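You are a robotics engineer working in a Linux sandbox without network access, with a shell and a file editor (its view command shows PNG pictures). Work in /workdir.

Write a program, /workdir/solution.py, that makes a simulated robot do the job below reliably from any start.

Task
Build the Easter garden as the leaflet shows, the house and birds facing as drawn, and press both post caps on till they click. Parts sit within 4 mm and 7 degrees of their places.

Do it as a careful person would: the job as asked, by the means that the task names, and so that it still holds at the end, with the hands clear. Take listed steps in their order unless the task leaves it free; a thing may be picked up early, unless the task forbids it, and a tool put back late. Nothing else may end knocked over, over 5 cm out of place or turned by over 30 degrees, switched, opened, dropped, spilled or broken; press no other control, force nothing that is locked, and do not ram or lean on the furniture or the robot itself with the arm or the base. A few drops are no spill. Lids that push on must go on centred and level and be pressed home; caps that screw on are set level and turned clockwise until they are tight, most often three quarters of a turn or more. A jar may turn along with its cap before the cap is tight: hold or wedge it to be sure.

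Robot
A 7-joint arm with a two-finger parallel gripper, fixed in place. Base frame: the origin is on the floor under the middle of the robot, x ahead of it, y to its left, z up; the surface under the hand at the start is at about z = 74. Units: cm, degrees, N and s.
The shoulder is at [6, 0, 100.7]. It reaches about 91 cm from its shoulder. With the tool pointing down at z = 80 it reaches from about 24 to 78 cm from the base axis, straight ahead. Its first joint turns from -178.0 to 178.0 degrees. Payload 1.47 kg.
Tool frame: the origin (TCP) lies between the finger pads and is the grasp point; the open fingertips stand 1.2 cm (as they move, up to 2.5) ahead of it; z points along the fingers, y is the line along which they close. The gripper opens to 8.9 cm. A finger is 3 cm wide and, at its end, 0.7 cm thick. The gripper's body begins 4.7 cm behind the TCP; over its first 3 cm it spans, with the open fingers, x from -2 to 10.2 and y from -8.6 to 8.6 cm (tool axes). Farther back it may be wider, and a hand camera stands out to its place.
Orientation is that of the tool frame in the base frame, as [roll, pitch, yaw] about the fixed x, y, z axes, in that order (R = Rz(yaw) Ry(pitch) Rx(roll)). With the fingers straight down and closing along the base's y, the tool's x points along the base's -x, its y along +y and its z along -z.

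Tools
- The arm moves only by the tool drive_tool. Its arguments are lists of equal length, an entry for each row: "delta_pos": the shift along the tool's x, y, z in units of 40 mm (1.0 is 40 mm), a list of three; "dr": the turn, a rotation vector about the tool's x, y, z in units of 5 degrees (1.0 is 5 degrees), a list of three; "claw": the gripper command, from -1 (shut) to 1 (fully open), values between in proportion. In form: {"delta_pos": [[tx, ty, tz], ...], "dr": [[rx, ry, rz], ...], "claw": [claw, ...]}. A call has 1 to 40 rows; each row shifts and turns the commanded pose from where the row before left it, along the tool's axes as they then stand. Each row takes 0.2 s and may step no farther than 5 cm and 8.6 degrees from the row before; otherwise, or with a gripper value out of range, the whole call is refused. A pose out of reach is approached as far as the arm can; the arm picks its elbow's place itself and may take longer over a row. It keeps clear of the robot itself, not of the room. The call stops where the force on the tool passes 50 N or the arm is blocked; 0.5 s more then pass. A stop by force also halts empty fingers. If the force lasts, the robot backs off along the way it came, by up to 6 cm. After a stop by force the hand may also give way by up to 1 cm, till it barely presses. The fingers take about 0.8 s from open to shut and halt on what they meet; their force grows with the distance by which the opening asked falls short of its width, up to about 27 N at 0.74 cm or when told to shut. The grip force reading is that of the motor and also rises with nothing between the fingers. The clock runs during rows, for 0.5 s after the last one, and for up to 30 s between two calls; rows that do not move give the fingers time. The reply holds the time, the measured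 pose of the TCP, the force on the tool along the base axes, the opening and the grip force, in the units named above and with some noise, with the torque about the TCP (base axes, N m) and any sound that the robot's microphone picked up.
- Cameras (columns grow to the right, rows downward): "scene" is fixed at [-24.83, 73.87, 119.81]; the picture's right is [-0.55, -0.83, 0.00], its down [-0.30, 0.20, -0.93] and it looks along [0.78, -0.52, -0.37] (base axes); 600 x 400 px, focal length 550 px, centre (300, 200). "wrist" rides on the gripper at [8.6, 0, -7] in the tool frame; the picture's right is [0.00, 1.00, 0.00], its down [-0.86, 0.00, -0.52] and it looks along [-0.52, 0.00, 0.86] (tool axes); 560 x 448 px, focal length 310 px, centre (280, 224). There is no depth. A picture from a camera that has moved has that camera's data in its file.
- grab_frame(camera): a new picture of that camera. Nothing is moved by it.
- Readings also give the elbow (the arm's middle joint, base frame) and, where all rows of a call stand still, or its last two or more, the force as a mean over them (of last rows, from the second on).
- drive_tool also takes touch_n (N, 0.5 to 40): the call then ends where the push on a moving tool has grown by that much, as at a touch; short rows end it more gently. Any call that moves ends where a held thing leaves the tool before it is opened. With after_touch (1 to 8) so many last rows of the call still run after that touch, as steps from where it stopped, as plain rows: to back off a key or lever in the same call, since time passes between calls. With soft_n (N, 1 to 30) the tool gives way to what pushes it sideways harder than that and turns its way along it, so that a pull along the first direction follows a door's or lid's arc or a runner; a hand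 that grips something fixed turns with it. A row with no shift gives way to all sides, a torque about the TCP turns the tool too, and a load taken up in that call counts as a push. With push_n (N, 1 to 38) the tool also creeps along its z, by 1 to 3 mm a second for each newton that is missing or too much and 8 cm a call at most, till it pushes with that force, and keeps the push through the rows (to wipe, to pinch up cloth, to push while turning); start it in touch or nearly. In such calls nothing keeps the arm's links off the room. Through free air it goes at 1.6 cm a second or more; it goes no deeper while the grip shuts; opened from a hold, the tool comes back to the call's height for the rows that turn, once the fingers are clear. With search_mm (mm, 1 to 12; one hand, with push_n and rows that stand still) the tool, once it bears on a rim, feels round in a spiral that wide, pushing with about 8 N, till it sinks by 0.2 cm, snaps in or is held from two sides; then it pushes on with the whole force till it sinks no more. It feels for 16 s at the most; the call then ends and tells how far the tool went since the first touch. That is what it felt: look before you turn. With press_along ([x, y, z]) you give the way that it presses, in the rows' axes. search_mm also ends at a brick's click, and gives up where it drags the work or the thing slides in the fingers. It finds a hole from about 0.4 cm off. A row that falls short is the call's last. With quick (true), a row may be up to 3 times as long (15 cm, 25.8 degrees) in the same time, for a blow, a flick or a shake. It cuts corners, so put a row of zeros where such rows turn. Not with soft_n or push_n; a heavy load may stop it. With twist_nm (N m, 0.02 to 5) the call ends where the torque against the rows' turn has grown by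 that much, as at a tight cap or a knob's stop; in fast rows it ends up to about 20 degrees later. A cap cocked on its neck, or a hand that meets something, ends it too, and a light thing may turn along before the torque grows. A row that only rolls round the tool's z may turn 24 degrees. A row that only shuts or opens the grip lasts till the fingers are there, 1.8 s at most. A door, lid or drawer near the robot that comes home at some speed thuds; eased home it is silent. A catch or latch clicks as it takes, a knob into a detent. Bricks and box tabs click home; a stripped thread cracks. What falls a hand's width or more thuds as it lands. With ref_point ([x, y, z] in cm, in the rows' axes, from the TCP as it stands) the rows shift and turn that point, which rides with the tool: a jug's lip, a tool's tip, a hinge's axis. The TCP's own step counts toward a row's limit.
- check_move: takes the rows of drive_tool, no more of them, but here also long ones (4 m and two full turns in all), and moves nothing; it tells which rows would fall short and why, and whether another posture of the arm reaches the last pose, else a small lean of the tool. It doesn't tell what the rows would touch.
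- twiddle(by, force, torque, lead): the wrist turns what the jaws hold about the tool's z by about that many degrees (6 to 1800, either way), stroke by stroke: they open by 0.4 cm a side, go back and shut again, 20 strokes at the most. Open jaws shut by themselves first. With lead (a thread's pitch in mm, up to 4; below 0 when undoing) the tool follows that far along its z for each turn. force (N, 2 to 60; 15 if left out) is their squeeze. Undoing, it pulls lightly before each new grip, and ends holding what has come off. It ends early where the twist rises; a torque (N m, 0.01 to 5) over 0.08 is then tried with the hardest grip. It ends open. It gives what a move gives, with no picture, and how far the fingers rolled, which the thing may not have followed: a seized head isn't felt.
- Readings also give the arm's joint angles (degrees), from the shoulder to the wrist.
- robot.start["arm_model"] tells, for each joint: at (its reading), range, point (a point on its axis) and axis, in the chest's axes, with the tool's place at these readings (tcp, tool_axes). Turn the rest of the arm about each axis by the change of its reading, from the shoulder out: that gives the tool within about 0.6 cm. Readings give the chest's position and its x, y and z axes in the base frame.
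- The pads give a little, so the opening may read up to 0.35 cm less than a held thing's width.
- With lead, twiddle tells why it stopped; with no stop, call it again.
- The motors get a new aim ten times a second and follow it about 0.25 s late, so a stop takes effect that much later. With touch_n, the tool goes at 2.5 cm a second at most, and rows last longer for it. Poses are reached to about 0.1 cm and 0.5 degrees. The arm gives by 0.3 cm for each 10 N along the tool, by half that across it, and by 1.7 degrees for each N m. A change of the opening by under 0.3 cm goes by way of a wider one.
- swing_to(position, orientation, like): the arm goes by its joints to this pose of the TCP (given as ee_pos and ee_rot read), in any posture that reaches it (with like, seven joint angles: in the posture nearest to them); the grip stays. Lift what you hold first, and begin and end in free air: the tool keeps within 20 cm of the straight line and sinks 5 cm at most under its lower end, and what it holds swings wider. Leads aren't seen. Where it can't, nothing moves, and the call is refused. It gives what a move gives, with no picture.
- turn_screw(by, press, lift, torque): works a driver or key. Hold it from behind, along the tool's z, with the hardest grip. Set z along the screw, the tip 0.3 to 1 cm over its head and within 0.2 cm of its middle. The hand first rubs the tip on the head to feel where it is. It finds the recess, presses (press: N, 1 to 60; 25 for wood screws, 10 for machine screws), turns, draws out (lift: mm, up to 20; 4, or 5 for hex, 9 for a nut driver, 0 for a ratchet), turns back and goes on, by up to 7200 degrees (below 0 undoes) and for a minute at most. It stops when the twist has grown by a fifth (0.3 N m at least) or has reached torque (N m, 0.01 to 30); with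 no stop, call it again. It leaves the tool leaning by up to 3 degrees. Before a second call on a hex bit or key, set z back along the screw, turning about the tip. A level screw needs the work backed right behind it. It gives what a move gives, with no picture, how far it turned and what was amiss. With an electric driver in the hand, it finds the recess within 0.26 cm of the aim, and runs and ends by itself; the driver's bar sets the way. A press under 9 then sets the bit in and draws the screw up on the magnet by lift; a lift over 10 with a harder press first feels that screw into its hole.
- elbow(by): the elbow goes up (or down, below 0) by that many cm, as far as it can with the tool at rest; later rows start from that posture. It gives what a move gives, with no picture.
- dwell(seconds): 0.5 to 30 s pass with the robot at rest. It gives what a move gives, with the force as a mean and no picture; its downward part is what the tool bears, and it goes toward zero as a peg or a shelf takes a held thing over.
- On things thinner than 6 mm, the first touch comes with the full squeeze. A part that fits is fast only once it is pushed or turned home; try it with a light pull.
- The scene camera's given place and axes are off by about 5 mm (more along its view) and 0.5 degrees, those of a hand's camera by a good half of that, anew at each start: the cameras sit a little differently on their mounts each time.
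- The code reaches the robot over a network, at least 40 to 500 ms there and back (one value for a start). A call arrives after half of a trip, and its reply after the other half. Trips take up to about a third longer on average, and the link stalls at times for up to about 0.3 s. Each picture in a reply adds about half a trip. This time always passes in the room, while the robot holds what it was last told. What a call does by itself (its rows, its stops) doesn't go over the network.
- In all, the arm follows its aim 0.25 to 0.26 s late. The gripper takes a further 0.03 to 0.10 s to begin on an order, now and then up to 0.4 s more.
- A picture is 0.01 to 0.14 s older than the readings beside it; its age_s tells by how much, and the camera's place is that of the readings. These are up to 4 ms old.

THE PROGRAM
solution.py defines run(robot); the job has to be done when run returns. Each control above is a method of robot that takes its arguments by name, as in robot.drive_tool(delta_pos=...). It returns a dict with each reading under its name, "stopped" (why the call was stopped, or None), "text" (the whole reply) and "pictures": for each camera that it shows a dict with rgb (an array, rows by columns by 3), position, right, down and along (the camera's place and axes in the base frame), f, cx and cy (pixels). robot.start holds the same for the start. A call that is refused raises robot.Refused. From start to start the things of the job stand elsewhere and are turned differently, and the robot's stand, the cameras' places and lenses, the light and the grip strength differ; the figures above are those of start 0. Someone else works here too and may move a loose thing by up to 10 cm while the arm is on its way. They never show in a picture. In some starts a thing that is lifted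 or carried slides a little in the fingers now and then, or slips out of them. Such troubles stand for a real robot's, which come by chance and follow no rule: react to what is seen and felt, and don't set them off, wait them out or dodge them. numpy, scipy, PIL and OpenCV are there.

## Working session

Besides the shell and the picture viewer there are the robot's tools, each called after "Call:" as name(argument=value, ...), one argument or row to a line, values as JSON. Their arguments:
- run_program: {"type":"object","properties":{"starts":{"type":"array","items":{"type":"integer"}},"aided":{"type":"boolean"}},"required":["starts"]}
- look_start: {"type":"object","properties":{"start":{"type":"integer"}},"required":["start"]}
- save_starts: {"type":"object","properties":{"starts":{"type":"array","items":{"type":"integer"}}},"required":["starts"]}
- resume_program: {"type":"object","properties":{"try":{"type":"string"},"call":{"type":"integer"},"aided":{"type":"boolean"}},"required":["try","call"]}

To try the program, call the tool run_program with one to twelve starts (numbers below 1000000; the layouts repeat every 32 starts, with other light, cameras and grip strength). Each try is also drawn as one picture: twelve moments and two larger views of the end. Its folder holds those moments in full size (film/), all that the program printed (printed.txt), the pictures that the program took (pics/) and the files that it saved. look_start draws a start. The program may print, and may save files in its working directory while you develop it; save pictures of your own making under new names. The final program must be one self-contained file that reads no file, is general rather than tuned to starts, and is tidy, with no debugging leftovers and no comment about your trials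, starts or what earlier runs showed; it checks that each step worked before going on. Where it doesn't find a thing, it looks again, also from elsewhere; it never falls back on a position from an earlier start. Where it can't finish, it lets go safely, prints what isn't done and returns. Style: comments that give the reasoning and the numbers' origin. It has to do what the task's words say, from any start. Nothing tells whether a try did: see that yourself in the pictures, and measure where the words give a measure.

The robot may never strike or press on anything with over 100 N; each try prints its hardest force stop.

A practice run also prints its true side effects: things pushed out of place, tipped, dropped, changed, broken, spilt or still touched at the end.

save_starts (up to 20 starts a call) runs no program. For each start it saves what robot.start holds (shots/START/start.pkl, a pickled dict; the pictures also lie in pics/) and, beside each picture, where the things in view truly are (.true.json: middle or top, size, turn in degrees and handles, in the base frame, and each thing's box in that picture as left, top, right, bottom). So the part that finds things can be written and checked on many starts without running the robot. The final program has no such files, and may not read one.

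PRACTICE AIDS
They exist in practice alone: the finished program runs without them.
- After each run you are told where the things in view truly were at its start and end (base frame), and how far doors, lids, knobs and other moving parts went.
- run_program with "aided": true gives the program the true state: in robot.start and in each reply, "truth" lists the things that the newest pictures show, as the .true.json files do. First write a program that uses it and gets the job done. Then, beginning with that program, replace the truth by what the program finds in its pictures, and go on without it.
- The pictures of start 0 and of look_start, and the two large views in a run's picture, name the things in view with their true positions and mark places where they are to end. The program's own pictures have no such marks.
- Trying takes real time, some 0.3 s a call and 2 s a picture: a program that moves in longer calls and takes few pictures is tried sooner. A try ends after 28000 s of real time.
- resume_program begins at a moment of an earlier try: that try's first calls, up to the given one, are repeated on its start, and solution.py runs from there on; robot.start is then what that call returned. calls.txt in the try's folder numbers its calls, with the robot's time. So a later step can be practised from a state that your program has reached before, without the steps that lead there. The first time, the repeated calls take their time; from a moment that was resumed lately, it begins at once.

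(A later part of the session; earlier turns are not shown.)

```bash
cd /workdir; cat src/j_job.py
```

```text
# ---------------------------------------------------------------------------------------------
# The job
# ---------------------------------------------------------------------------------------------

class Step:
    """One part's place on the plate: its foot's pose there, and how deep it goes in."""

    def __init__(self, model, on_plate, depth):
        self.model, self.on_plate, self.depth = model, on_plate, depth
        self.part, self.seat = None, None  # the part that goes there, and how it stands once it does
        self.moves, self.clicks = 0, 0  # the moves spent on it, and the clicks heard before the first

    def seats(self, plate):
        return [Seat(plate, self.on_plate @ S, self.depth) for S in self.model.symmetries]


def leaflet_steps():
    """The steps in the leaflet's order."""
    def at(xy, z, facing=0):
        return pose((*xy, z), turn(UP, facing))

    pegged, socketed = PLATE_TOP - PEG, PLATE_TOP - SOCKET
    shoulder = pegged + 4.7  # of the posts; the pickets' tips stand 3 cm higher, the posts' pins 1.8 cm
    rows = ([(POST, at((x, FENCE_Y), pegged), PEG) for x in POST_XS]
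            + [(PICKET, at((x, FENCE_Y), socketed), SOCKET) for x in PICKET_XS]
            + [(RAIL, at((0, FENCE_Y), shoulder), 3.0)]
            + [(CAP, at((x, FENCE_Y), shoulder + 0.8), 1.0) for x in POST_XS]
            + [(HOUSE, at(HOUSE_HOLE, pegged), PEG), (ROOF, at(HOUSE_HOLE, pegged + 5.69), PEG)]
            + [(TULIPS[paint], at(hole, socketed), SOCKET) for paint, hole in TULIP_HOLES.items()]
            + [(HEN, at(HEN_HOLE, pegged), PEG)]  # looks to the right
            + [(CHICK, at(hole, pegged, -90), PEG) for hole in CHICK_HOLES]  # look to the front
            + [(EGG, at(EGG_HOLE, pegged), PEG)])
    return [Step(*row) for row in rows]


# The holders in which a part can be stood up for a new grasp: their holes, the depth, and the ways that it fits.
STANDS = {POST: (RACKED_POSTS, PEG, 4), PICKET: (RACKED_PICKETS, SOCKET, 2), HOUSE: ([HOUSE_STAND], PEG, 2),
          **{model: (PEG_STANDS, PEG, 4) for model in (HEN, CHICK, EGG)},
          **{model: (TULIP_STANDS, SOCKET, 12) for model in TULIPS.values()}}


class Builder(Fitter):
    """Decides which move comes next, and starts over where one goes wrong."""

    DETOUR = 4.0  # what a second grasp costs, on the scale of a move's costs
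    RISKY = 9.0  # a grasp that costs more is both cramped and at the pads' rim
    MOVES = 10  # for one step; most take one or two

    def __init__(self, robot):
        super().__init__(robot)
        self.steps = leaflet_steps()

    def free_spots(self, relief, start):
        """The two roomiest places on the mat: away from its edges, at an easy reach and not far from `start`."""
        kit = self.world.kit
        grid = apply(kit, box(np.arange(-32.0, 33), np.arange(-1.0, 20), (0,)))
        reach = np.linalg.norm((grid - self.router.kinematics.shoulder)[:, :2], axis=1)
        cost = -sum((relief.at(grid, margin) < kit[2, 3] + 0.05) * 1.0 for margin in (1.5, 2.5, 3.5, 4.5, 6.0))
        cost += 0.1 * (relief.at(grid, 10.0) - kit[2, 3]) + ((reach - 48) / 16) ** 2 + np.linalg.norm(grid - start, axis=1) / 40
        first = grid[cost.argmin()]
        return [first, grid[np.where(np.linalg.norm(grid - first, axis=1) > 10, cost, np.inf).argmin()]]

    def rests(self, model, R, relief, start, lift=0.0):
        """Seats on the mat (or by `lift` over it) for a part in the attitude R, in every heading."""
        seats = []
        for rank, place in enumerate(self.free_spots(relief, start)):
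            for heading in range(0, 360, 30):
                turned = turn(UP, heading) @ R
                T = pose(place - turned @ model.middle * [1, 1, 0] + (lift - (model.points @ turned[2]).min()) * UP, turned)
                if headroom(relief, T[None], model.skin, 0.7)[0] > -0.05:
                    seats.append(Seat(self.world.mat, inv(self.world.mat.T) @ T, 0, 0.5 * rank))
        return seats

    def stands(self, model, relief):
        holes, depth, ways = STANDS.get(model, ((), 0, 0))
        seats = [Seat(self.world.holders, pose((*hole, HOLDER_TOP - depth), turn(UP, 360 * k / ways)), depth)
                 for hole in holes for k in range(ways)]
        body = model.skin[model.skin[:, 2] > depth + 0.1]
        return [seat for seat in seats if min(headroom(relief, seat.T[None], points, 0.4)[0] for points in (body, [depth * UP])) > -0.05]

    def grasps_on(self, part, relief, rough=False):
        grasps = Grasps.anyhow(part.model, part.T, relief, self.router, self.rng) if rough else Grasps.on(part.model, part.T)
        for tool in part.shunned:
            grasps.cost += 4 * (turn_size((part.T @ grasps.tools)[:, :3, :3], tool[:3, :3]) < 20)
        return grasps

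    def plan(self, part, seats):
        """The next move toward the seats, or None."""
        model, relief = part.model, self.world.relief(part)
        grasps = self.grasps_on(part, relief)
        direct = plan_move(grasps, part.T, seats, relief, self.router)
        if direct and direct.cost < 2 * self.DETOUR:
            return direct
        if not (direct or plan_move(grasps, None, [Seat(part, np.eye(4))], relief, self.router)):
            return None  # it can't even be picked up
        # By way of a stand or a free spot; each is worth what the move from there to the seats would cost.
        lying = model.settled(part.T[:3, :3])
        attitudes = [lying] * int(lying[2, 2] < 0.99) + [np.eye(3)] * (model in (ROOF, CAP, RAIL, HOUSE))
        stops = []
        for group in [self.stands(model, relief)] + [self.rests(model, R, relief, part.T[:3, 3]) for R in attitudes]:
            onward = Grasps.on(model, group[0].T) if group else None
            known = {}
            for stop in group:
                key = tuple(stop.T[:3, :3].round(2).ravel()) if stop.depth == 0 else tuple(stop.T[:3, 3 if model.round else slice(4)].round(2).ravel())
                if key not in known:
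                    known[key] = plan_move(onward, stop.T, seats[::2 if model.round else 1], relief, self.router)
                if known[key]:
                    stop.cost += self.DETOUR + known[key].cost
                    stops.append(stop)
        detour = plan_move(grasps, part.T, stops, relief, self.router)
        return self.or_roughly(part, min(filter(None, (direct, detour)), key=lambda move: move.cost, default=None), False)

    def or_roughly(self, part, move, or_none=True):
        """The move, or a rough pinch that fetches the part into the open where that is much safer (or the only way)."""
        if not (move.risk > self.RISKY and not part.fetched if move else or_none):
            return move
        relief = self.world.relief(part)
        stops = self.rests(part.model, part.T[:3, :3], relief, part.T[:3, 3], 0.5)
        rough = plan_move(self.grasps_on(part, relief, rough=True), part.T, stops, relief, self.router)
        return rough if rough and not (move and move.risk < rough.risk + self.DETOUR) else move

    def plan_aside(self, part):
        """Any move into the open: with a proper hold as upright as can be, or else roughly, as it lies."""
        model, relief, R, start = part.model, self.world.relief(part), part.T[:3, :3], part.T[:3, 3]
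        stops, attitudes = self.stands(model, relief), []
        righting = np.cross(R[:, 2], UP) + 1e-3 * R[:, 1]
        for attempt in [R, *(turn(righting, a) @ R for a in (50, 100) if a < angle(R[:, 2], UP) + 10), *(R @ turn(UP, a) for a in (90, -90))]:
            settled = model.settled(attempt)
            if all(angle(settled[2], other[2]) > 20 for other in attitudes):
                attitudes.append(settled)
                for stop in self.rests(model, settled, relief, start):
                    stop.cost += angle(settled[:, 2], UP) / 10 + 4 * (len(attitudes) == 1)
                    stops.append(stop)
        return self.or_roughly(part, plan_move(self.grasps_on(part, relief), part.T, stops, relief, self.router))

    def clear_away(self, part):
        """Takes a part to a free spot. Tells whether the hand could get at it."""
        views = [] if part.carrier else self.locate(part)
        move = self.plan_aside(part)
        if move:
            self.pick(part, move, views)
            self.place(move)
        return bool(move)

    def parts_near(self, points, distance, but, built_in=()):
        """The loose parts, and those of the given models on the plate, that come so near to the points; nearest first."""
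        tree = cKDTree(points[:, :2])
        gaps = {p: tree.query(apply(p.T, p.model.skin)[:, :2])[0].min() for p in self.world.parts
                if p is not but and p.T is not None and (p.carrier is None or p.carrier is self.world.plate and p.model in built_in)}
        return sorted((p for p in gaps if gaps[p] < distance), key=lambda p: (p.carrier is not None, gaps[p]))

    def make_room(self, part):
        """Clears away what keeps the hand from a part, even if that was already built in."""
        for other in self.parts_near(apply(part.T, part.model.skin), 8, part, (HEN, CHICK, EGG, *TULIPS.values())):
            if self.clear_away(other) and self.clear_away(part):
                return
        raise Setback("the hand can't get at it")

    def advance(self, part, seats):
        """Makes one move for the sake of a step. Gives the seat if the part is now in it."""
        if any(self.clear_away(other) for other in self.parts_near(apply(seats[0].T, part.model.skin), 0.5, part)):
            return None
        views = [] if part.carrier is self.world.holders else self.locate(part)
        nearest = min(seats, key=lambda seat: turn_size(seat.T[:3, :3], part.T[:3, :3]))
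        shift, turned = differ(part.model, part.T, nearest.T)
        if shift < 0.3 and turned < 6:  # it only looked wrong, or has dropped in
            part.carrier = self.world.plate
            return nearest
        move = self.plan(part, seats)
        if not move and any(self.clear_away(other) for other in self.parts_near(apply(seats[0].T, part.model.skin), 5, part)):
            return None
        move = move or self.plan_aside(part)
        if not move:
            return self.make_room(part)
        self.pick(part, move, views)
        seat = self.place(move)
        return seat if seat.carrier is self.world.plate else None

    def confirm(self, part, seat):
        """Sees that a part stands in its seat and faces as drawn, and presses it home if it isn't."""
        if part.model.ways == 1 and not self.faces_right(part, seat):
            part.carrier = None
            raise Setback("it faces the wrong way")
        for force in (10, 20, None):
            height = self.standing(part, seat, [self.arm.look()])
            if height is None or height > self.HOME:
                height = self.standing(part, seat, self.views_of(apply(seat.T, part.model.corners), (20, 25), 2, 45, [part]))
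            if height is not None and height < self.HOME + 0.1 * (force is None):
                return
            if height is None or force is None:
                part.carrier = None
                raise Setback("it doesn't stand in its place")
            self.press(part, force)

    def click_on(self, cap, clicks):
        """Presses a cap until the microphone has heard more than so many clicks."""
        for force in (25, 33, 40):
            if self.arm.clicks == clicks:
                self.press(cap, force)
        if self.arm.clicks == clicks:
            raise Setback("it didn't click")

    def recover(self):
        """Gets the hand empty and into free air."""
        if self.part is None:
            return
        try:
            self.check_grip()
            model, relief = self.part.model, self.world.relief()
            stops = self.rests(model, model.settled(self.lay[:3, :3]), relief, self.arm.T[:3, 3])
            grasp = Grasps([inv(self.held)], [self.arm.gap], [self.arm.gap + 1.2], [0.0])
            move = plan_move(grasp, None, stops, relief, self.router)
            if move:
                self.place(move)
        except Setback as setback:
            print(f"While setting it down: {setback}.")
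        if self.part:  # as it is, straight down on a free spot
            relief = self.world.relief()
            try:
                self.travel(raised(relief, pose(self.free_spots(relief, self.arm.T[:3, 3])[0], self.arm.aim[:3, :3]), self.load()), relief)
            except Setback:
                pass
            self.arm.rise(self.world.kit[2, 3] - self.arm.aim[2, 3], step=0.4, touch_n=3)
            self.let_go(self.arm.gap + 1.2, self.world.mat)

    def is_done(self, step):
        return step.seat is not None and step.part.carrier is self.world.plate

    def work_on(self, step):
        """Spends one move on a step."""
        world = self.world
        taken = [other.part for other in self.steps if other is not step]
        if step.part is None:
            step.part = min((p for p in world.parts if p.model is step.model and p not in taken), key=lambda p: p.T is None)
            step.clicks = self.arm.clicks
        step.seat, step.moves = None, step.moves + 1
        try:
            seat = self.advance(step.part, step.seats(world.plate))
            if seat:
                self.confirm(step.part, seat)
                if step.model is CAP:
                    self.click_on(step.part, step.clicks)
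                step.seat = seat
        except Setback as setback:
            print(f"The {step.part.name}: {setback}.")
            self.recover()

    def inspect(self):
        """Looks the garden over once more, since a later move may have knocked an earlier part."""
        plate = self.world.plate
        views = self.views_of(apply(plate.T, PLATE.corners), (27, 32), 4, 35, self.world.things())
        for step in self.steps:
            height = self.standing(step.part, step.seat, views)
            if height is None or height > self.HOME + 0.1:
                print(f"The {step.part.name} needs a second look.")
                step.seat = None

    def build(self):
        """Tells whether the garden was finished."""
        for _ in range(3):
            try:
                self.get_bearings()
                break
            except Setback as setback:
                print(f"While looking around: {setback}.")
        else:
            return False
        for inspected in (False, True):
            while (step := next((s for s in self.steps if not self.is_done(s)), None)):
                if step.moves == self.MOVES:
                    return False
                self.work_on(step)
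            if not inspected:
                self.inspect()
        return True


def run(robot):
    builder = Builder(robot)
    finished = builder.build()
    builder.arm.rise(8)
    if finished:
        print("The garden is built, and both caps have clicked.")
    else:
        print("Not done:", ", ".join(NAMES[s.model] for s in builder.steps if not builder.is_done(s)) + ".")
```

```bash
cd /workdir; cat src/g_plan.py
```

```text
# ---------------------------------------------------------------------------------------------
# Planning: room for the hand, routes, viewpoints and grasps
# ---------------------------------------------------------------------------------------------

# Points on a finger and on its knuckle: along the tool's x, outward from the pad, back from the tip.
FINGER = np.array([(x, out, back) for x in np.linspace(-1.5, 1.5, 5)
                   for back, thick in ((0, 0.72), (0.6, 0.9), (1.2, 1.1), (1.9, 1.3), (2.7, 1.4), (3.5, 1.45), (4.3, 1.5))
                   for out in (0, thick)])
KNUCKLE = np.array([(x, out, back) for x in (-1.8, -0.6, 0.6, 1.8)
                    for out, back in ((1, 4.4), (2, 4.4), (2.8, 5.2), (3.6, 6.2), (4.2, 7.4), (4.2, 8.6))])
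# Points on the rest of the hand, from the robot's sheet and the scene camera's pictures.
HAND = np.vstack([box((-2.1, 0, 2.1), np.linspace(-5, 5, 7), (-4.7,)),
                  *[box((-half, half), np.linspace(-5, 5, 6), (z,)) for half, z in ((2.6, -7), (3.4, -9.5), (3.9, -12), (3.9, -15))],
                  lathe([(4.5, -18), (4.8, -21), (5, -24), (5, -28)], sides=10),
                  box((-6, -4), (-1.8, 0, 1.8), (-8, -10.3, -12.5)),  # the block on the back of the hand
                  box((7, 9, 11), (-1.6, 0, 1.6), (-6.2, -10)), box((5.5,), (0,), (-10.5,))])  # the camera
CAMERA_PLACE = np.array([8.6, 0, -7])


def both_sides(points, gaps):
    """Finger points in the tool's frame for each of the gaps."""
    gaps = np.reshape(gaps, (-1, 1))
    x, y, z = np.broadcast_arrays(points[:, 0], gaps / 2 + points[:, 1], fingertip(gaps) - points[:, 2])
    return np.concatenate([np.stack([x, y, z], -1), np.stack([x, -y, z], -1)], 1)


def carried(tools, points):
    return np.float32(points) @ np.float32(tools[:, :3, :3].transpose(0, 2, 1)) + np.float32(tools[:, None, :3, 3])


def headroom(relief, tools, points, margin):
    """For each tool pose, how high the lowest of the points stays over all that is within `margin` of it."""
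    placed = carried(tools, points)
    return (placed[..., 2] - relief.at(placed, margin)).min(1)


def raised(relief, tool, load):
    """The tool's pose, lifted until all the points that ride with it are well clear of everything."""
    return shifted(tool, max(0.0, 2.0 - headroom(relief, tool[None], load, 2.0)[0]) * UP)


def room(relief, tools, gaps):
    """The free width (cm, in steps) beside the fingers at each tool pose; below 0 where the hand doesn't fit."""
    free, gaps = np.full(len(tools), -1.0), np.broadcast_to(gaps, len(tools))
    left = np.nonzero(headroom(relief, tools, HAND, 1.2) > 0.6)[0]
    left = left[headroom(relief, tools[left], both_sides(KNUCKLE, gaps[left]), 0.5) > 0.3]
    for margin in (0.0, 0.2, 0.4, 0.7):
        left = left[headroom(relief, tools[left], both_sides(FINGER, gaps[left]), margin) > 0.1]
        free[left] = margin
        if margin == 0.2:  # more counts only where the rest of the hand has room to spare as well
            left = left[headroom(relief, tools[left], HAND, 2.0) > 1.0]
    return free


def cramp(free):
    """The cost of so little room."""
    return np.interp(free, (0, 0.2, 0.4, 0.7), (6, 2.5, 0.8, 0))


def along_tool(tools, distance):
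    moved = np.array(tools)
    moved[..., :3, 3] += np.reshape(distance, np.shape(distance) + (1,)) * moved[..., :3, 2]
    return moved


def approach_to(tools):
    """The hand comes straight down by 3 cm, and goes the last 3 cm along the fingers."""
    above = along_tool(tools, -3.0)
    above[..., 2, 3] += 3
    return above


class Router:
    """Postures and swings that keep the arm, the hand and what it holds off everything."""

    DETOURS = ((0, 0), (4, 0), (8, 0), (4, 8), (12, 5), (8, 15), (20, 10), (14, 24), (6, -8))  # cm up and drawn in

    def __init__(self, kinematics):
        self.kinematics = kinematics

    def arm_clear(self, relief, q):
        """Whether the wrist and forearm stay off the table's things, and the hand off the robot."""
        tools, joints, _ = self.kinematics.forward(q)
        wrist, elbow, shoulder = joints[:, 5], joints[:, 3], self.kinematics.shoulder
        links = np.stack([wrist, 0.7 * wrist + 0.3 * elbow, 0.4 * wrist + 0.6 * elbow], 1)
        clear = (links[..., 2] - relief.at(links, 6.0)).min(1) > 6  # these links are up to 6 cm in radius
        hand = np.concatenate([carried(tools, HAND[::3]), wrist[:, None]], 1)
        for a, b, radius in ((shoulder - 30 * UP, shoulder, 12.0), (shoulder, elbow, 12.0), (elbow, links[:, 1], 7.0)):
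            a, b = (np.broadcast_to(end, wrist.shape)[:, None] for end in (a, b))
            share = np.clip(((hand - a) * (b - a)).sum(-1) / ((b - a) ** 2).sum(-1), 0, 1)
            clear &= np.linalg.norm(hand - a - share[..., None] * (b - a), axis=-1).min(1) > radius
        return clear

    def postures(self, relief, tools, seeds=None):
        q, reached = self.kinematics.inverse(tools, seeds)
        return q, reached & self.arm_clear(relief, q)

    def in_reach(self, tools):
        """A quick first test: the flange's place lies in the shell that the arm can reach."""
        distance = np.linalg.norm(along_tool(tools, -24.7)[..., :3, 3] - self.kinematics.shoulder, axis=-1)
        return (distance > 17) & (distance < 73)

    def routes(self, relief, q0, T0, T1, load):
        """Lists of swings (a pose and a posture each) from T0 to T1, both in free air; the plainest first.

        A swing goes straight in the joints and may sag, so it is tried higher, in more pieces, and
        drawn in toward the robot, away from the leaflet. `load` holds all points that ride with the tool.
        """
        (qa,), _ = self.kinematics.inverse(T0, q0)
        (qb,), reached = self.postures(relief, T1)
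        least = min(1.2, headroom(relief, T0[None], load, 1.5)[0] - 0.2)
        for (lift, back), pieces in itertools.product(self.DETOURS if reached[0] else (), (1, 2, 4)):
            q = np.linspace(qa, qb, pieces + 1)
            tools = self.kinematics.forward(q)[0]
            tools[1:-1, 2, 3] = np.maximum(tools[1:-1, 2, 3], max(T0[2, 3], T1[2, 3]))
            tools[:, :3, 3] += lift * UP + back * unit((self.kinematics.shoulder - tools[:, :3, 3]) * [1, 1, 0])
            q, good = self.kinematics.inverse(tools, q)
            swings = [*zip(tools, q), (T1, qb)] if lift or back else [*zip(tools[1:-1], q[1:-1]), (T1, qb)]
            starts = [qa] + [posture for _, posture in swings]
            if good.all() and all(self.swing_clear(relief, a, b, load, least) for a, b in zip(starts, starts[1:])):
                yield swings

    def swing_clear(self, relief, qa, qb, load, least):
        path = np.linspace(qa, qb, 4 + int(np.abs(qb - qa).max() / 3))
        tools = self.kinematics.forward(path)[0]
        heights = tools[:, 2, 3]
        return (heights.min() > heights[[0, -1]].min() - 3 and headroom(relief, tools, load, 1.5).min() > least
                and self.arm_clear(relief, path[2:]).all())

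    def viewpoints(self, arm, relief, screens, points, load, distances, count, slant):
        """Tool poses from which the camera sees the points well, from sides as far apart as may be."""
        target = points.mean(0)
        outward = unit((target - self.kinematics.shoulder) * [1, 1, 0])
        sights = [-UP] + [turn(UP, a) @ outward * np.sin(s) - UP * np.cos(s) for s in np.radians([20, 35, 50]) for a in range(0, 360, 30)]
        tools, along, cost = [], [], []
        for sight, (rank, distance) in itertools.product(sights, enumerate(distances)):
            covered = hidden(screens, target - distance * sight, points, 0.3).mean()
            for a in range(0, 360, 90):
                tools.append(arm.looking(target, sight, distance, turn(UP, a) @ outward, 10))
                along.append(sight)
                cost.append(8 * covered + 1.5 * rank + ((angle(sight, -UP) - slant) / 25) ** 2)
        tools, along, cost = np.array(tools), np.array(along), np.array(cost)
        keep = self.in_reach(tools) & (headroom(relief, tools, load, 2.0) > 2)
        if not keep.any():
            return []
        tools, along, cost = tools[keep], along[keep], cost[keep]
        q, good = self.postures(relief, tools)
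        cost, chosen, last = np.where(good, cost + strain_of(q), np.inf), [], arm.q
        while len(chosen) < count and np.isfinite(cost.min()):
            best = (cost + np.abs(q - last).max(1) / 90).argmin()
            chosen.append(tools[best])
            apart, last = angle(along, along[best]), q[best]
            cost = np.where(apart < 10, np.inf, cost + 8 * np.maximum(0, 1 - apart / 55))
        return chosen


# Where the fingers may close on each part: the point midway between the pads, the closing
# direction (None: any way across the part's axis), the width there, and a cost for lesser holds.
HOLDS = {
    POST: [((0, 0, z), axis, 1.6, cost) for z, cost in ((3.2, 0), (4.0, 0.3)) for axis in (X_AXIS, Y_AXIS)],
    PICKET: [((0, y, z), axis, width, cost) for z in (4.2, 5.6)
             for y, axis, width, cost in ((0, Y_AXIS, 0.5, 0), (-0.24, X_AXIS, 1.8, 0.5), (0.24, X_AXIS, 1.8, 0.5))],
    RAIL: [((x, 0, z), Y_AXIS, 1.7, abs(x) / 3) for x in (0, -3.4, 3.4) for z in (0.25, 0.55)] + [((0, 0, 0.4), UP, 0.8, 3)],
    CAP: [((0, 0, 0.95), None, 2.02, 0)],
    HOUSE: [((0, 0, z), axis, width, 0) for z in (3.4, 4.6) for axis, width in ((X_AXIS, 4.8), (Y_AXIS, 4.0))],
    ROOF: [((0, 0, 1.2), Y_AXIS, 4.8, 0), ((0, 0, 0.2), X_AXIS, 6.2, 3)],
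    HEN: [((0, 0, 2.75), Y_AXIS, 2.6, 0), ((0.18, 0, 4.6), X_AXIS, 4.88, 3), ((0, 0, 2.75), X_AXIS, 3.98, 3)],
    CHICK: [((0, 0, 2.28), None, 2.9, 0)],
    EGG: [((0, 0, 2.49), None, 2.6, 0)],
    **{tulip: [((0, 0, 6.0), None, 2.15, 0), ((0, 0, 3.2), None, 0.6, 1)] for tulip in TULIPS.values()},
}
# Flat pads don't square a round body, so the camera has to see how its peg or stem stands.
FOOT_IN_SIGHT = {CHICK: 1.0, EGG: 2.0, **{tulip: 0.4 for tulip in TULIPS.values()}}


class Grasps:
    """Ways to hold a part: the tool's poses in its frame, the fingers' gap when shut and open, and costs.

    `blind` is a further cost, for setting the part into a hole when the camera can't see its foot.
    """

    PLAY = 0.4  # cm between each open finger and the part
    # Where the hold lies on the pads: from their middle line and back from the tip. The corners reach flat things.
    ON_PADS = [*itertools.product((-0.9, -0.45, 0, 0.45, 0.9), (0.4, 0.6, 0.9, 1.4, 2.2)), (-1.25, 0.25), (1.25, 0.25)]

    def __init__(self, tools, width, opening, cost, blind=0.0, rough=False):
        self.tools, self.width, self.opening, self.cost, self.blind = map(np.array, (tools, width, opening, cost, blind))
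        self.rough = rough

    @classmethod
    def on(cls, model, T):
        """All that suit a part which lies as it does at T."""
        up = T[2, :3]
        found = []
        for centre, axis, width, cost in HOLDS[model]:
            if axis is not None:
                axes = [axis, -axis]
            else:  # a standing part is taken from any side, a lying one with the fingers about level
                level = unit(np.cross(UP, up) + 1e-6 * X_AXIS)
                axes = [turn(UP, a) @ level for a in (np.arange(0, 360, 15) if abs(up[2]) > 0.8 else (0, 20, -20, 180, 160, 200))]
            for y in (a for a in axes if abs(a @ up) < 0.65):
                down = unit(y * (y @ up) - up)
                found += [(*centre, *y, *down, lean, *on_pads, width, cost) for lean in range(-70, 71, 10) for on_pads in cls.ON_PADS]
        found = np.reshape(found, (-1, 14))
        centre, y, down, (lean, x, depth, width, cost) = found[:, :3], found[:, 3:6], found[:, 6:9], found[:, 9:].T
        z = down * np.cos(np.radians(lean))[:, None] + np.cross(y, down) * np.sin(np.radians(lean))[:, None]
        tools = np.tile(np.eye(4), (len(found), 1, 1))
        tools[:, :3, :3] = np.stack([np.cross(y, z), y, z], -1)
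        tip = fingertip(width)
        tools[:, :3, 3] = centre - x[:, None] * tools[:, :3, 0] - (tip - depth)[:, None] * z
        seen = (np.float32(model.skin) - np.float32(tools[:, None, :3, 3])) @ np.float32(tools[:, :3, :3])
        ahead, aside = seen[..., 2] - np.float32(tip[:, None]), np.abs(seen[..., 0])
        pinched, passed = ((np.abs(seen[..., 1]) * ((aside < 1.5 + slack) & (ahead < slack))).max(1) for slack in (0.15, 0.4))
        # Nothing wider than the hold may come between the pads, and nothing may reach the palm.
        fits = (pinched < width / 2 + 0.09) & (np.where(aside < 12, seen[..., 2], 0).min(1) > -3.9)
        opening = np.minimum(2 * (np.maximum(passed, width / 2) + cls.PLAY), Arm.WIDEST)
        cost = cost + 1.2 * x ** 2 + np.interp(depth, (0.25, 0.4, 0.6, 0.9, 1.4, 2.2), (9, 4, 1.2, 0.3, 0, 0.1))
        sight = angle(tools[:, :3, :3] @ CAMERA_PLACE + tools[:, :3, 3], UP)
        blind = FOOT_IN_SIGHT.get(model, 0) * np.interp(sight, (30, 45, 55), (6, 2, 0))
        return cls(tools[fits], width[fits], opening[fits], cost[fits], blind[fits])

    @classmethod
    def anyhow(cls, model, T, relief, router, rng):
        """Rough pinches from any side, good enough to fetch a part out of a tight or far spot.

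        The part turns to suit the pads as they shut. It stays between them unless it is much wider
        just outside them than inside; their friction holds on a slope of 30 degrees.
        """
        R = Rotation.random(300000, rng).as_matrix()
        R = R[(R[:, 2, 2] < -0.3) & (np.abs(R[:, 2, 1]) < 0.5)]
        skin = apply(T, model.skin)
        tips = np.tile(np.eye(4), (len(R), 1, 1))  # frames between the fingertips
        tips[:, :3, :3] = R
        tips[:, :3, 3] = rng.choice(skin, len(R)) + rng.uniform(-1.4, 1.4, (len(R), 1)) * R[:, :, 0] + 1.5 * R[:, :, 2]
        tools = along_tool(tips, -2.5)
        tips = tips[router.in_reach(tools) & (headroom(relief, tools, HAND[::3], 1.2) > -1.5)][:8000]

        def between(slack):
            """The part's width between pads that are so much larger, and how far off centre it is there."""
            on_pads = (np.abs(seen[..., 0]) < 1.5 + slack) & (seen[..., 2] < slack)
            low, high = np.where(on_pads, seen[..., 1], 9).min(1), np.where(on_pads, seen[..., 1], -9).max(1)
            return np.clip(high - low, 0, Arm.WIDEST), (low + high) / 2

        for last in (False, False, True):  # the fingers are centred on it, and raised until they stand on nothing
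            seen = (np.float32(skin) - np.float32(tips[:, None, :3, 3])) @ np.float32(tips[:, :3, :3])
            (width, _), (outer, off) = between(0), between(0.3)
            opening = np.minimum(outer + 2 * (cls.PLAY + last * np.abs(off)), Arm.WIDEST)
            if not last:
                tips[:, :3, 3] += off[:, None] * tips[:, :3, 1]
                tools = along_tool(tips, -fingertip(width))
                tips[:, 2, 3] += np.maximum(0, 0.15 - np.min([headroom(relief, tools, both_sides(FINGER, gaps), 0.2) for gaps in (width, opening)], 0))
        slope = (outer - between(-0.15)[0]) / 0.9
        shallow = sum(1 - between(-inset)[0] / (outer + 0.01) for inset in (0.3, 0.6))  # the share of it that only the pads' rims hold
        fits = (slope < 0.6) & (width > 0.45) & (outer < Arm.WIDEST - 0.6) & (seen[..., 2].min(1, where=np.abs(seen[..., 0]) < 12, initial=0) > -5.5)
        every = cls(inv(T) @ along_tool(tips, -fingertip(width)), width, opening, 6 * slope + 2.5 * shallow)
        best = np.argsort(every.cost + every.costs_at(relief, router, T, fits, 0.7))[:min(400, fits.sum())]
        best = best[fits[best]]
        return cls(every.tools[best], width[best], opening[best], every.cost[best], rough=True)

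    def costs_at(self, relief, router, T, among, lean_weight):
        """What it costs to have the hand at each grasp with the part at T (inf where it can't be)."""
        cost = np.full(len(self.tools), np.inf)
        tools = T @ self.tools
        lean = angle(tools[:, :3, 2], -UP)
        among = np.nonzero(among & (lean < 85) & router.in_reach(tools))[0]
        free = room(relief, tools[among], self.opening[among])
        for back, gaps in ((0, self.width), (1.5, self.opening), (3, self.opening)):
            among, free = among[free >= 0], free[free >= 0]
            free = np.minimum(free, room(relief, along_tool(tools[among], -back), gaps[among]))
        cost[among[free >= 0]] = (cramp(free) + lean_weight * (lean[among] / 45) ** 2)[free >= 0]
        return cost


class Move:
    """A grasp and the seat to which it takes the part. `risk` is the share of the cost that lies in picking it up."""

    def __init__(self, grasps, k, seat, seats, cost, risk):
        self.tool, self.width, self.opening, self.rough = grasps.tools[k], grasps.width[k], grasps.opening[k], grasps.rough
        self.seat, self.seats, self.cost, self.risk = seat, seats, cost, risk  # any of the `seats` would do


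def plan_move(grasps, T, seats, relief, router):
    """The cheapest move of a part from T (None: it is in the hand) to one of the seats, or None."""
    picking = grasps.cost + (0 if T is None else grasps.costs_at(relief, router, T, np.isfinite(grasps.cost), 0.7))
    if not seats or not np.isfinite(picking).any():
        return None
    goals = np.array([seat.T for seat in seats])
    costs = np.array([picking + seat.cost + grasps.blind * (seat.depth > 0)
                      + grasps.costs_at(relief, router, seat.T, np.isfinite(picking), 1.5) for seat in seats])
    order = np.argsort(costs, axis=None)[:np.isfinite(costs).sum()]
    which, ks = np.unravel_index(order, costs.shape)
    # Grasps that differ only in where they meet the pads stand or fall together, so keep the best of each.
    _, first = np.unique(np.c_[which, grasps.tools[ks, :3, :3].reshape(-1, 9).round(2)], axis=0, return_index=True)
    first = np.sort(first)[:900]
    for batch in np.array_split(first, len(first) // 100 + 1) if len(first) else ():
        ends = [goals[which[batch]]] if T is None else [T, goals[which[batch]]]
        tools = np.vstack([end @ grasps.tools[ks[batch]] for end in ends])
        q, good = router.postures(relief, approach_to(tools))
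        q, reached = router.postures(relief, tools, q)
        strain = np.where(good & reached, strain_of(q), np.inf).reshape(len(ends), -1).sum(0)
        total = costs[which[batch], ks[batch]] + strain
        if np.isfinite(total.min()):
            best = batch[total.argmin()]
            return Move(grasps, ks[best], seats[which[best]], seats, total.min(), picking[ks[best]])
    return None


def strain_of(q):
    """A cost for postures that are twisted, folded tight or nearly stretched, where small moves go badly."""
    return ((q[:, 2] / 60) ** 2 + 0.3 * (q[:, 4] / 90) ** 2 + 0.3 * (q[:, 6] / 160) ** 4
            + (np.maximum(q[:, 3] - 155, 0) / 10) ** 2 + (np.maximum(45 - q[:, 3], 0) / 15) ** 2)
```

```bash
cd /workdir; cat src/i_fit.py; cat dev/mc.py
```

```text
# ---------------------------------------------------------------------------------------------
# Picking up, setting in and pressing home
# ---------------------------------------------------------------------------------------------

# How far a held part's heading may be off, and how far off it still goes in (degrees). The rail's
# ends and a peg's corners have 0.1 cm to spare; flat pads square the other parts well enough.
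HEADING = {RAIL: (0.3, 0.5), HEN: (2, 5), CHICK: (3, 5), EGG: (3, 5)}


class Fitter(Scout):
    """Carries out single moves, checking each stage by touch and by eye."""

    LIGHT = 3.5  # N; enough for a hole's chamfer to lead the foot in, too little to tip the part in the fingers
    FIRM = 10.0  # N; once the hole holds the foot
    HOME = 0.2  # cm that a part may stand proud, half of what the task allows

    def pick(self, part, move, views):
        arm, relief = self.arm, self.world.relief()
        self.open_to(move.opening, relief)
        self.travel(approach_to(part.T @ move.tool), relief)
        self.last_look(part, views)
        tool = part.T @ move.tool
        arm.line(along_tool(tool, -3.0), step=1.0, touch_n=4)
        if not arm.stopped:
            arm.line(tool, step=0.5, touch_n=4)
        if np.linalg.norm(arm.T[:3, 3] - tool[:3, 3]) < 0.35:
            arm.set_gap(0)
            # The pads give by up to 0.35 cm; in a rough pinch the part may turn a narrower side to them.
            if (0.25 if move.rough else move.width - 0.45) < arm.gap < move.width + 0.25:
                # The fingers have centred the part; along the pads it is where they found it.
                self.held = self.gripped = pose(apply(inv(arm.T), tool[:3, 3]) * [1, 0, 1]) @ inv(move.tool)
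                self.part, self.lay, self.grip = part, part.T, arm.gap
                part.T, part.carrier, part.fetched = None, None, move.rough
                arm.rise(1.5, step=0.4)
                return self.check_grip()
            arm.set_gap(max(move.opening, arm.gap + 0.5))
        part.carrier = None
        part.shunned.append(tool)
        self.withdraw()
        raise Setback("the fingers didn't get it")

    def last_look(self, part, views):
        """Someone may have moved the part while the arm was on its way."""
        world, model, view = self.world, part.model, self.arm.look()
        if part.carrier:
            self.track(part.carrier, [view])
        others = world.screens(part)
        T, support = fit(model, part.T, [view], near(part.T, model.middle, (0.2, 0.2, 0.02), (1, 1, 3)), others=others)
        shift, turned = differ(model, T, part.T)
        if support < 0.5 or shift > (0.4 if part.carrier else 0.2) or turned > 8:
            part.carrier = None
            raise Setback("it isn't where it was")
        part.T = fit(model, part.T, views + [view], near(part.T, model.middle, 0.1, 1), (1.5,), others)[0] if views else T

    def check_grip(self):
        if self.arm.gap < 0.5 * self.grip:
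            self.part.lost_at = np.r_[self.arm.T[:2, 3], self.world.kit[2, 3] + 1]
            self.part.fetched, self.part = False, None
            raise Setback("it slipped out of the fingers")

    def withdraw(self):
        self.arm.line(along_tool(self.arm.aim, -3.0), step=0.75)
        self.arm.rise(3)

    def regard(self, carrier, felt=False):
        """One picture tells how the part sits in the fingers, and where the carrier below it is."""
        self.check_grip()
        view = self.arm.look()
        self.held = in_fingers(self.part.model, self.held, self.gripped, view, self.world.screens(), felt)
        return carrier is self.world.mat or self.track(carrier, [view])

    def place(self, move):
        """Takes the held part to one of the move's seats and lets go of it there. Gives that seat."""
        arm, world = self.arm, self.world
        if move.rough:  # how it hangs isn't known, so it gets 2 cm more room and is set down by touch alone
            relief = world.relief()
            self.travel(shifted(raised(relief, move.seat.T @ move.tool, self.load()), 2 * UP), relief, 2)
            self.set_down(move.seat)
            self.let_go(move.opening, move.seat.carrier)
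            return move.seat
        for _ in range(4):
            relief = world.relief()
            self.travel(raised(relief, move.seat.T @ inv(self.held), self.load()), relief)
            if not self.regard(move.seat.carrier):
                if move.seat.carrier is not world.plate:
                    raise Setback("the holder doesn't show")
                self.refind_plate()
                continue
            if np.abs(apply(move.tool @ self.held, self.part.model.corners) - self.part.model.corners).max() > 0.3:
                move = self.replan(move, relief)
            above = raised(relief, move.seat.T @ inv(self.held), self.load())
            if turn_size(above[:3, :3], arm.aim[:3, :3]) < 25 and np.linalg.norm(above[:3, 3] - arm.aim[:3, 3]) < 4:
                arm.line(above)
                if (self.insert if move.seat.depth else self.set_down)(move.seat):
                    self.let_go(move.opening, move.seat.carrier)
                    return move.seat
        raise Setback("it doesn't come to rest over its place")

    def replan(self, move, relief):
        """With the part as it really sits in the fingers, another of the seats may suit the hand better."""
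        now = (self.arm.T @ self.held)[:3, :3]
        nearby = [Seat(s.carrier, s.on_carrier, s.depth, s.cost + turn_size(s.T[:3, :3], now) / 30) for s in move.seats]
        move = plan_move(Grasps([inv(self.held)], [move.width], [move.opening], [0.0]), None, nearby, relief, self.router)
        if move is None:
            raise Setback("it sits too badly in the fingers")
        return move

    def over(self, seat, height, off=(0, 0, 0)):
        """The tool's pose with the part so high over its seat, and off by (x, y, degrees) in the seat's frame."""
        return shifted(seat.T @ pose((*off[:2], 0), turn(UP, off[2])) @ inv(self.held), height * UP)

    def proud(self, seat):
        return (self.arm.T @ self.held)[2, 3] - seat.T[2, 3]

    def set_down(self, seat):
        self.arm.line(self.over(seat, 0.7), step=0.5, touch_n=4)
        if not self.arm.stopped:
            self.arm.line(self.over(seat, -0.8), step=0.1, touch_n=2)
        self.check_grip()
        return True

    def insert(self, seat):
        """From straight above, gets the part into its seat, with a new look and a wider search each time round.

        Gives False if the part has turned so far in the fingers that the hand's room must be checked anew.
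        """
        arm = self.arm
        for breadth in (1, 1.5, 2.5):
            arm.line(self.over(seat, seat.depth + 1.2), step=0.5, touch_n=4)  # so high, foot and hole show apart
            if arm.stopped:
                arm.rise(1.0)
            self.regard(seat.carrier, felt=breadth > 1)
            if turn_size(self.over(seat, 0)[:3, :3], arm.aim[:3, :3]) > 12:
                return False
            if self.feel_in(seat, breadth):
                return True
        arm.rise(1.5)
        raise Setback("it didn't go in")

    def feel_in(self, seat, breadth):
        """Dabs the foot at the hole, each time where the misses so far leave the best odds. Tells whether it went in.

        A hole takes the foot only from 0.1 cm off, and the joints' friction lets the arm stray by
        as much. Sliding the foot over the rim instead would tip the part or drag the loose plate.
        """
        arm, rng, model = self.arm, self.rng, self.part.model
        doubt, slack = HEADING.get(model, (0, 360))
        sight = unit(seat.T[:3, 3] - apply(self.over(seat, 0), CAMERA_PLACE))
        guesses = breadth * rng.standard_t(3, (3000, 3)) * (0.06, 0.06, doubt)
        guesses[:, :2] += breadth * 0.07 * rng.standard_t(3, (3000, 1)) * (sight @ seat.T[:3, :2])  # one picture tells depth badly
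        guesses[0], odds = 0, np.ones(len(guesses))

        def takes(feet, window, degrees=slack):
            return np.exp(-0.5 * (((feet[:, None] - guesses) / (window, window, degrees)) ** 2).sum(-1))

        chances, rim, jams = takes(guesses[:400], 0.08), seat.depth - 0.06, 0
        for _ in range(8):
            arm.line(self.over(seat, seat.depth + 0.3, guesses[(chances @ odds).argmax()]), step=0.3, touch_n=self.LIGHT)
            height = self.sink(seat, self.LIGHT)
            if height < self.HOME + 0.1:
                return True
            if model is not RAIL and abs(height - seat.depth) > 0.22 and (height > seat.depth or not self.held_sideways()):
                self.held = inv(arm.T) @ shifted(arm.T @ self.held, (seat.depth - height) * UP)  # on the rim, so it has slid
                return False
            rim = max(rim, height)
            caught = height < rim - 0.06  # on the hole's chamfer, where a harder push centres it and turns it true
            if caught and self.sink(seat, 2 * self.LIGHT) < min(seat.depth - 0.5, 0.7):
                return True
            foot = inv(seat.T) @ arm.T @ self.held
            foot = np.r_[foot[:2, 3], np.degrees(np.arctan2(foot[1, 0], foot[0, 0]))][None]
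            odds *= (1 - 0.85 * takes(foot, 0.06)[0]) * (0.2 + takes(foot, 0.1, 360)[0] if caught else 1 - 0.5 * takes(foot, 0.1, 360)[0])
            if self.proud(seat) < seat.depth - 0.15:
                arm.rise(seat.depth + 0.2 - self.proud(seat), step=0.4)
                jams += 1
            if jams == 3:  # it must be askew in the fingers
                break
        return False

    def sink(self, seat, force):
        """Lowers the part as long as it gains ground. Gives how proud it then stands.

        The arm stops 0.25 s late and takes 30 N a cm, so at 0.2 cm a second it overshoots by 1.5 N.
        A touch also takes the strain out of the arm, so that the next push starts better centred.
        """
        arm, before = self.arm, min(seat.depth, self.proud(seat))
        arm.rise(before - 0.6 - self.proud(seat), step=0.04, touch_n=force)
        while self.HOME < self.proud(seat) < before - 0.03:
            before = self.proud(seat)
            if arm.stopped and before > 0.6:
                arm.rise(-0.5, step=0.04, touch_n=force)
            else:
                arm.rise(-before - 0.5, step=0.1, touch_n=self.FIRM if before < 0.6 else force)
        self.check_grip()
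        return self.proud(seat)

    def held_sideways(self):
        """Whether a hole holds the foot: along the fingers' closing line the part can't give way in them."""
        arm, start = self.arm, self.arm.aim
        arm.line(start @ pose((0, 0.35, 0)), step=0.04, touch_n=2.5)
        held = bool(arm.stopped)
        arm.line(start)
        return held

    def let_go(self, opening, carrier):
        arm, part = self.arm, self.part
        arm.line(arm.T)  # takes the load off, so that nothing springs when the fingers open
        part.T, part.carrier = arm.T @ self.held, None if carrier is self.world.mat else carrier
        self.part = None
        arm.set_gap(opening)
        self.withdraw()

    def standing(self, part, seat, views):
        """How high the views show the part over its seat; None if it doesn't stand there."""
        model, others = part.model, self.world.screens(part)
        self.track(seat.carrier, views)
        guesses = [shifted(seat.T, height * UP) for height in np.arange(0, seat.depth, 0.45)]
        fits = [fit(model, T, views, near(T, (0, 0, 0), (0.04, 0.04, 0.2), 2), others=others) for T in guesses]
        T, support = max(fits, key=lambda f: f[1] - 0.1 * abs(f[0][2, 3] - seat.T[2, 3]))
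        height = T[2, 3] - seat.T[2, 3]
        shift, turned = differ(model, T, shifted(seat.T, height * UP))
        if support < 0.55 or shift > 0.3 or turned > 5.5:
            return None
        part.T = T
        return height

    def faces_right(self, part, seat):
        """A peg fits its hole in several ways; of these the seat's must suit a close look best."""
        views = self.views_of(apply(seat.T, part.model.corners), (20, 25), 3, 45, [part])
        evidences, others = [Evidence(view, self.world, [part]) for view in views], self.world.screens(part)
        best = max((Sighting(part.model, seat.T @ pose(R=turn(UP, a)), evidences, others) for a in (0, 90, 180, 270)), key=lambda s: s.merit)
        return turn_size(best.T[:3, :3], seat.T[:3, :3]) < 45

    def press(self, part, force):
        """Presses on the top of a part with the shut fingers."""
        arm, relief = self.arm, self.world.relief()
        points = apply(part.T, part.model.points)
        top = points[points[:, 2] > points[:, 2].max() - 0.1]
        top = np.r_[top[:, :2].mean(0), top[:, 2].max()]
        down = [self.world.plate.T[:3, :3] @ turn(UP, a) @ turn(X_AXIS, 180) for a in range(0, 360, 15)]
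        tools = np.array([pose(top + (fingertip(0) + 0.3) * UP, R) for R in down])
        q, good = self.router.postures(relief, tools)
        free = room(relief, tools, 0.0)
        cost = np.where(good & (free >= 0), cramp(free) + strain_of(q) + np.abs(q - arm.q).max(1) / 180, np.inf)
        if not np.isfinite(cost.min()):
            raise Setback("there is no room to press it")
        tool = tools[cost.argmin()]
        self.open_to(0.0, relief)
        self.travel(tool, relief)
        arm.rise(-1.5 - force * Arm.GIVE[2], step=0.15, touch_n=force)
        arm.line(shifted(tool, 5 * UP))
"""Monte-Carlo of dropped parts: mc.py SEED0 SEED1"""
import sys,os
os.environ['LOGNAME_']=f'/tmp/mc_log_{sys.argv[1]}.txt'
exec(open('mock.py').read())
import io
PATHS=sorted(glob.glob('../runs/013_start*/state00.pkl')+glob.glob('../runs/01[4-7]_start*/state002[0-5].pkl'))
def drop(model,relief,at,rng):
    pts=np.vstack([model.skin,model.aspects[1].reshape(-1,3)[::5]])-model.balance
    def h(R,xy):
        p=pts@R.T; p[:,:2]+=xy; return (relief.at(p)-p[:,2]).max()
    R=model.settled(Rotation.random(1,rng).as_matrix()[0]); xy=at[:2]; z=h(R,xy)
    if model is RAIL: R=turn(UP,np.degrees(np.arctan2(*STATE['job'].world.kit[1::-1,0]))+rng.normal(0,15)); z=h(R,xy)
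    for k in range(1500):
        s=rng.choice([1,.3]); R1=Rotation.from_rotvec(rng.normal(0,.06*s*(.3 if model is RAIL else 1),3)).as_matrix()@R; d=rng.normal(0,.12*s,2); z1=h(R1,xy+d)
        if z1<z-.12*np.linalg.norm(d): R,xy,z=R1,xy+d,z1
    return pose(np.r_[xy,z]-R@model.balance,R)
def setup(seed):
    rng=np.random.default_rng(seed)
    while True:
        path=PATHS[rng.integers(len(PATHS))]; job=start(path); W=job.world
        if all(p.T is not None for p in W.parts): break
    job.steps=leaflet_steps(); k=int(rng.integers(20)); used=[]
    for st in job.steps[:k+1]:
        st.part=[p for p in W.parts if p.model is st.model and p not in used][0]; used.append(st.part); seat=st.seats(W.plate)[0]
        if st.index<k: st.seat=seat; st.part.T,st.part.carrier=seat.T,W.plate
    part=st.part; t=rng.random(); at=(1-t)*part.T[:3,3]+t*seat.T[:3,3]+rng.normal(0,3,3)
    part.T=part.carrier=None; relief=Relief(W.kit,W.shapes()); part.T=drop(part.model,relief,at,rng)
    job.steps=job.steps[:k+1]; job.arm.clicks=0
    return job,st,path
if __name__=='__main__':
    mockify(); hook_all(); Builder.inspect=lambda s:None; Builder.MOVES=6
    for seed in range(int(sys.argv[1]),int(sys.argv[2])):
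        job,st,path=setup(seed); part=st.part; where=kitp(part.T,part.model); t=time.time(); buf=io.StringIO(); log('#### seed',seed); risks=[]
        pk=Fitter.pick
        def pick(p,m,v): risks.append(f"{'R'*m.rough}{m.risk:.0f}{'' if p is part else p.name[:3]}"); return pk(job,p,m,v)
        job.pick=pick
        with contextlib.redirect_stdout(buf):
            try:
                while (s:=next((s for s in job.steps if not job.is_done(s)),None)) and s.moves<6 and buf.getvalue().count('\n')<2: job.work_on(s)
            except Exception: print(traceback.format_exc()[-300:])
        print(seed,'ok  ' if s is None else 'FAIL',path.split('/')[2][4:],st.index,part.name,where,risks,f'{time.time()-t:.0f}s',buf.getvalue().replace('\n',' ')[:120],flush=True)
```

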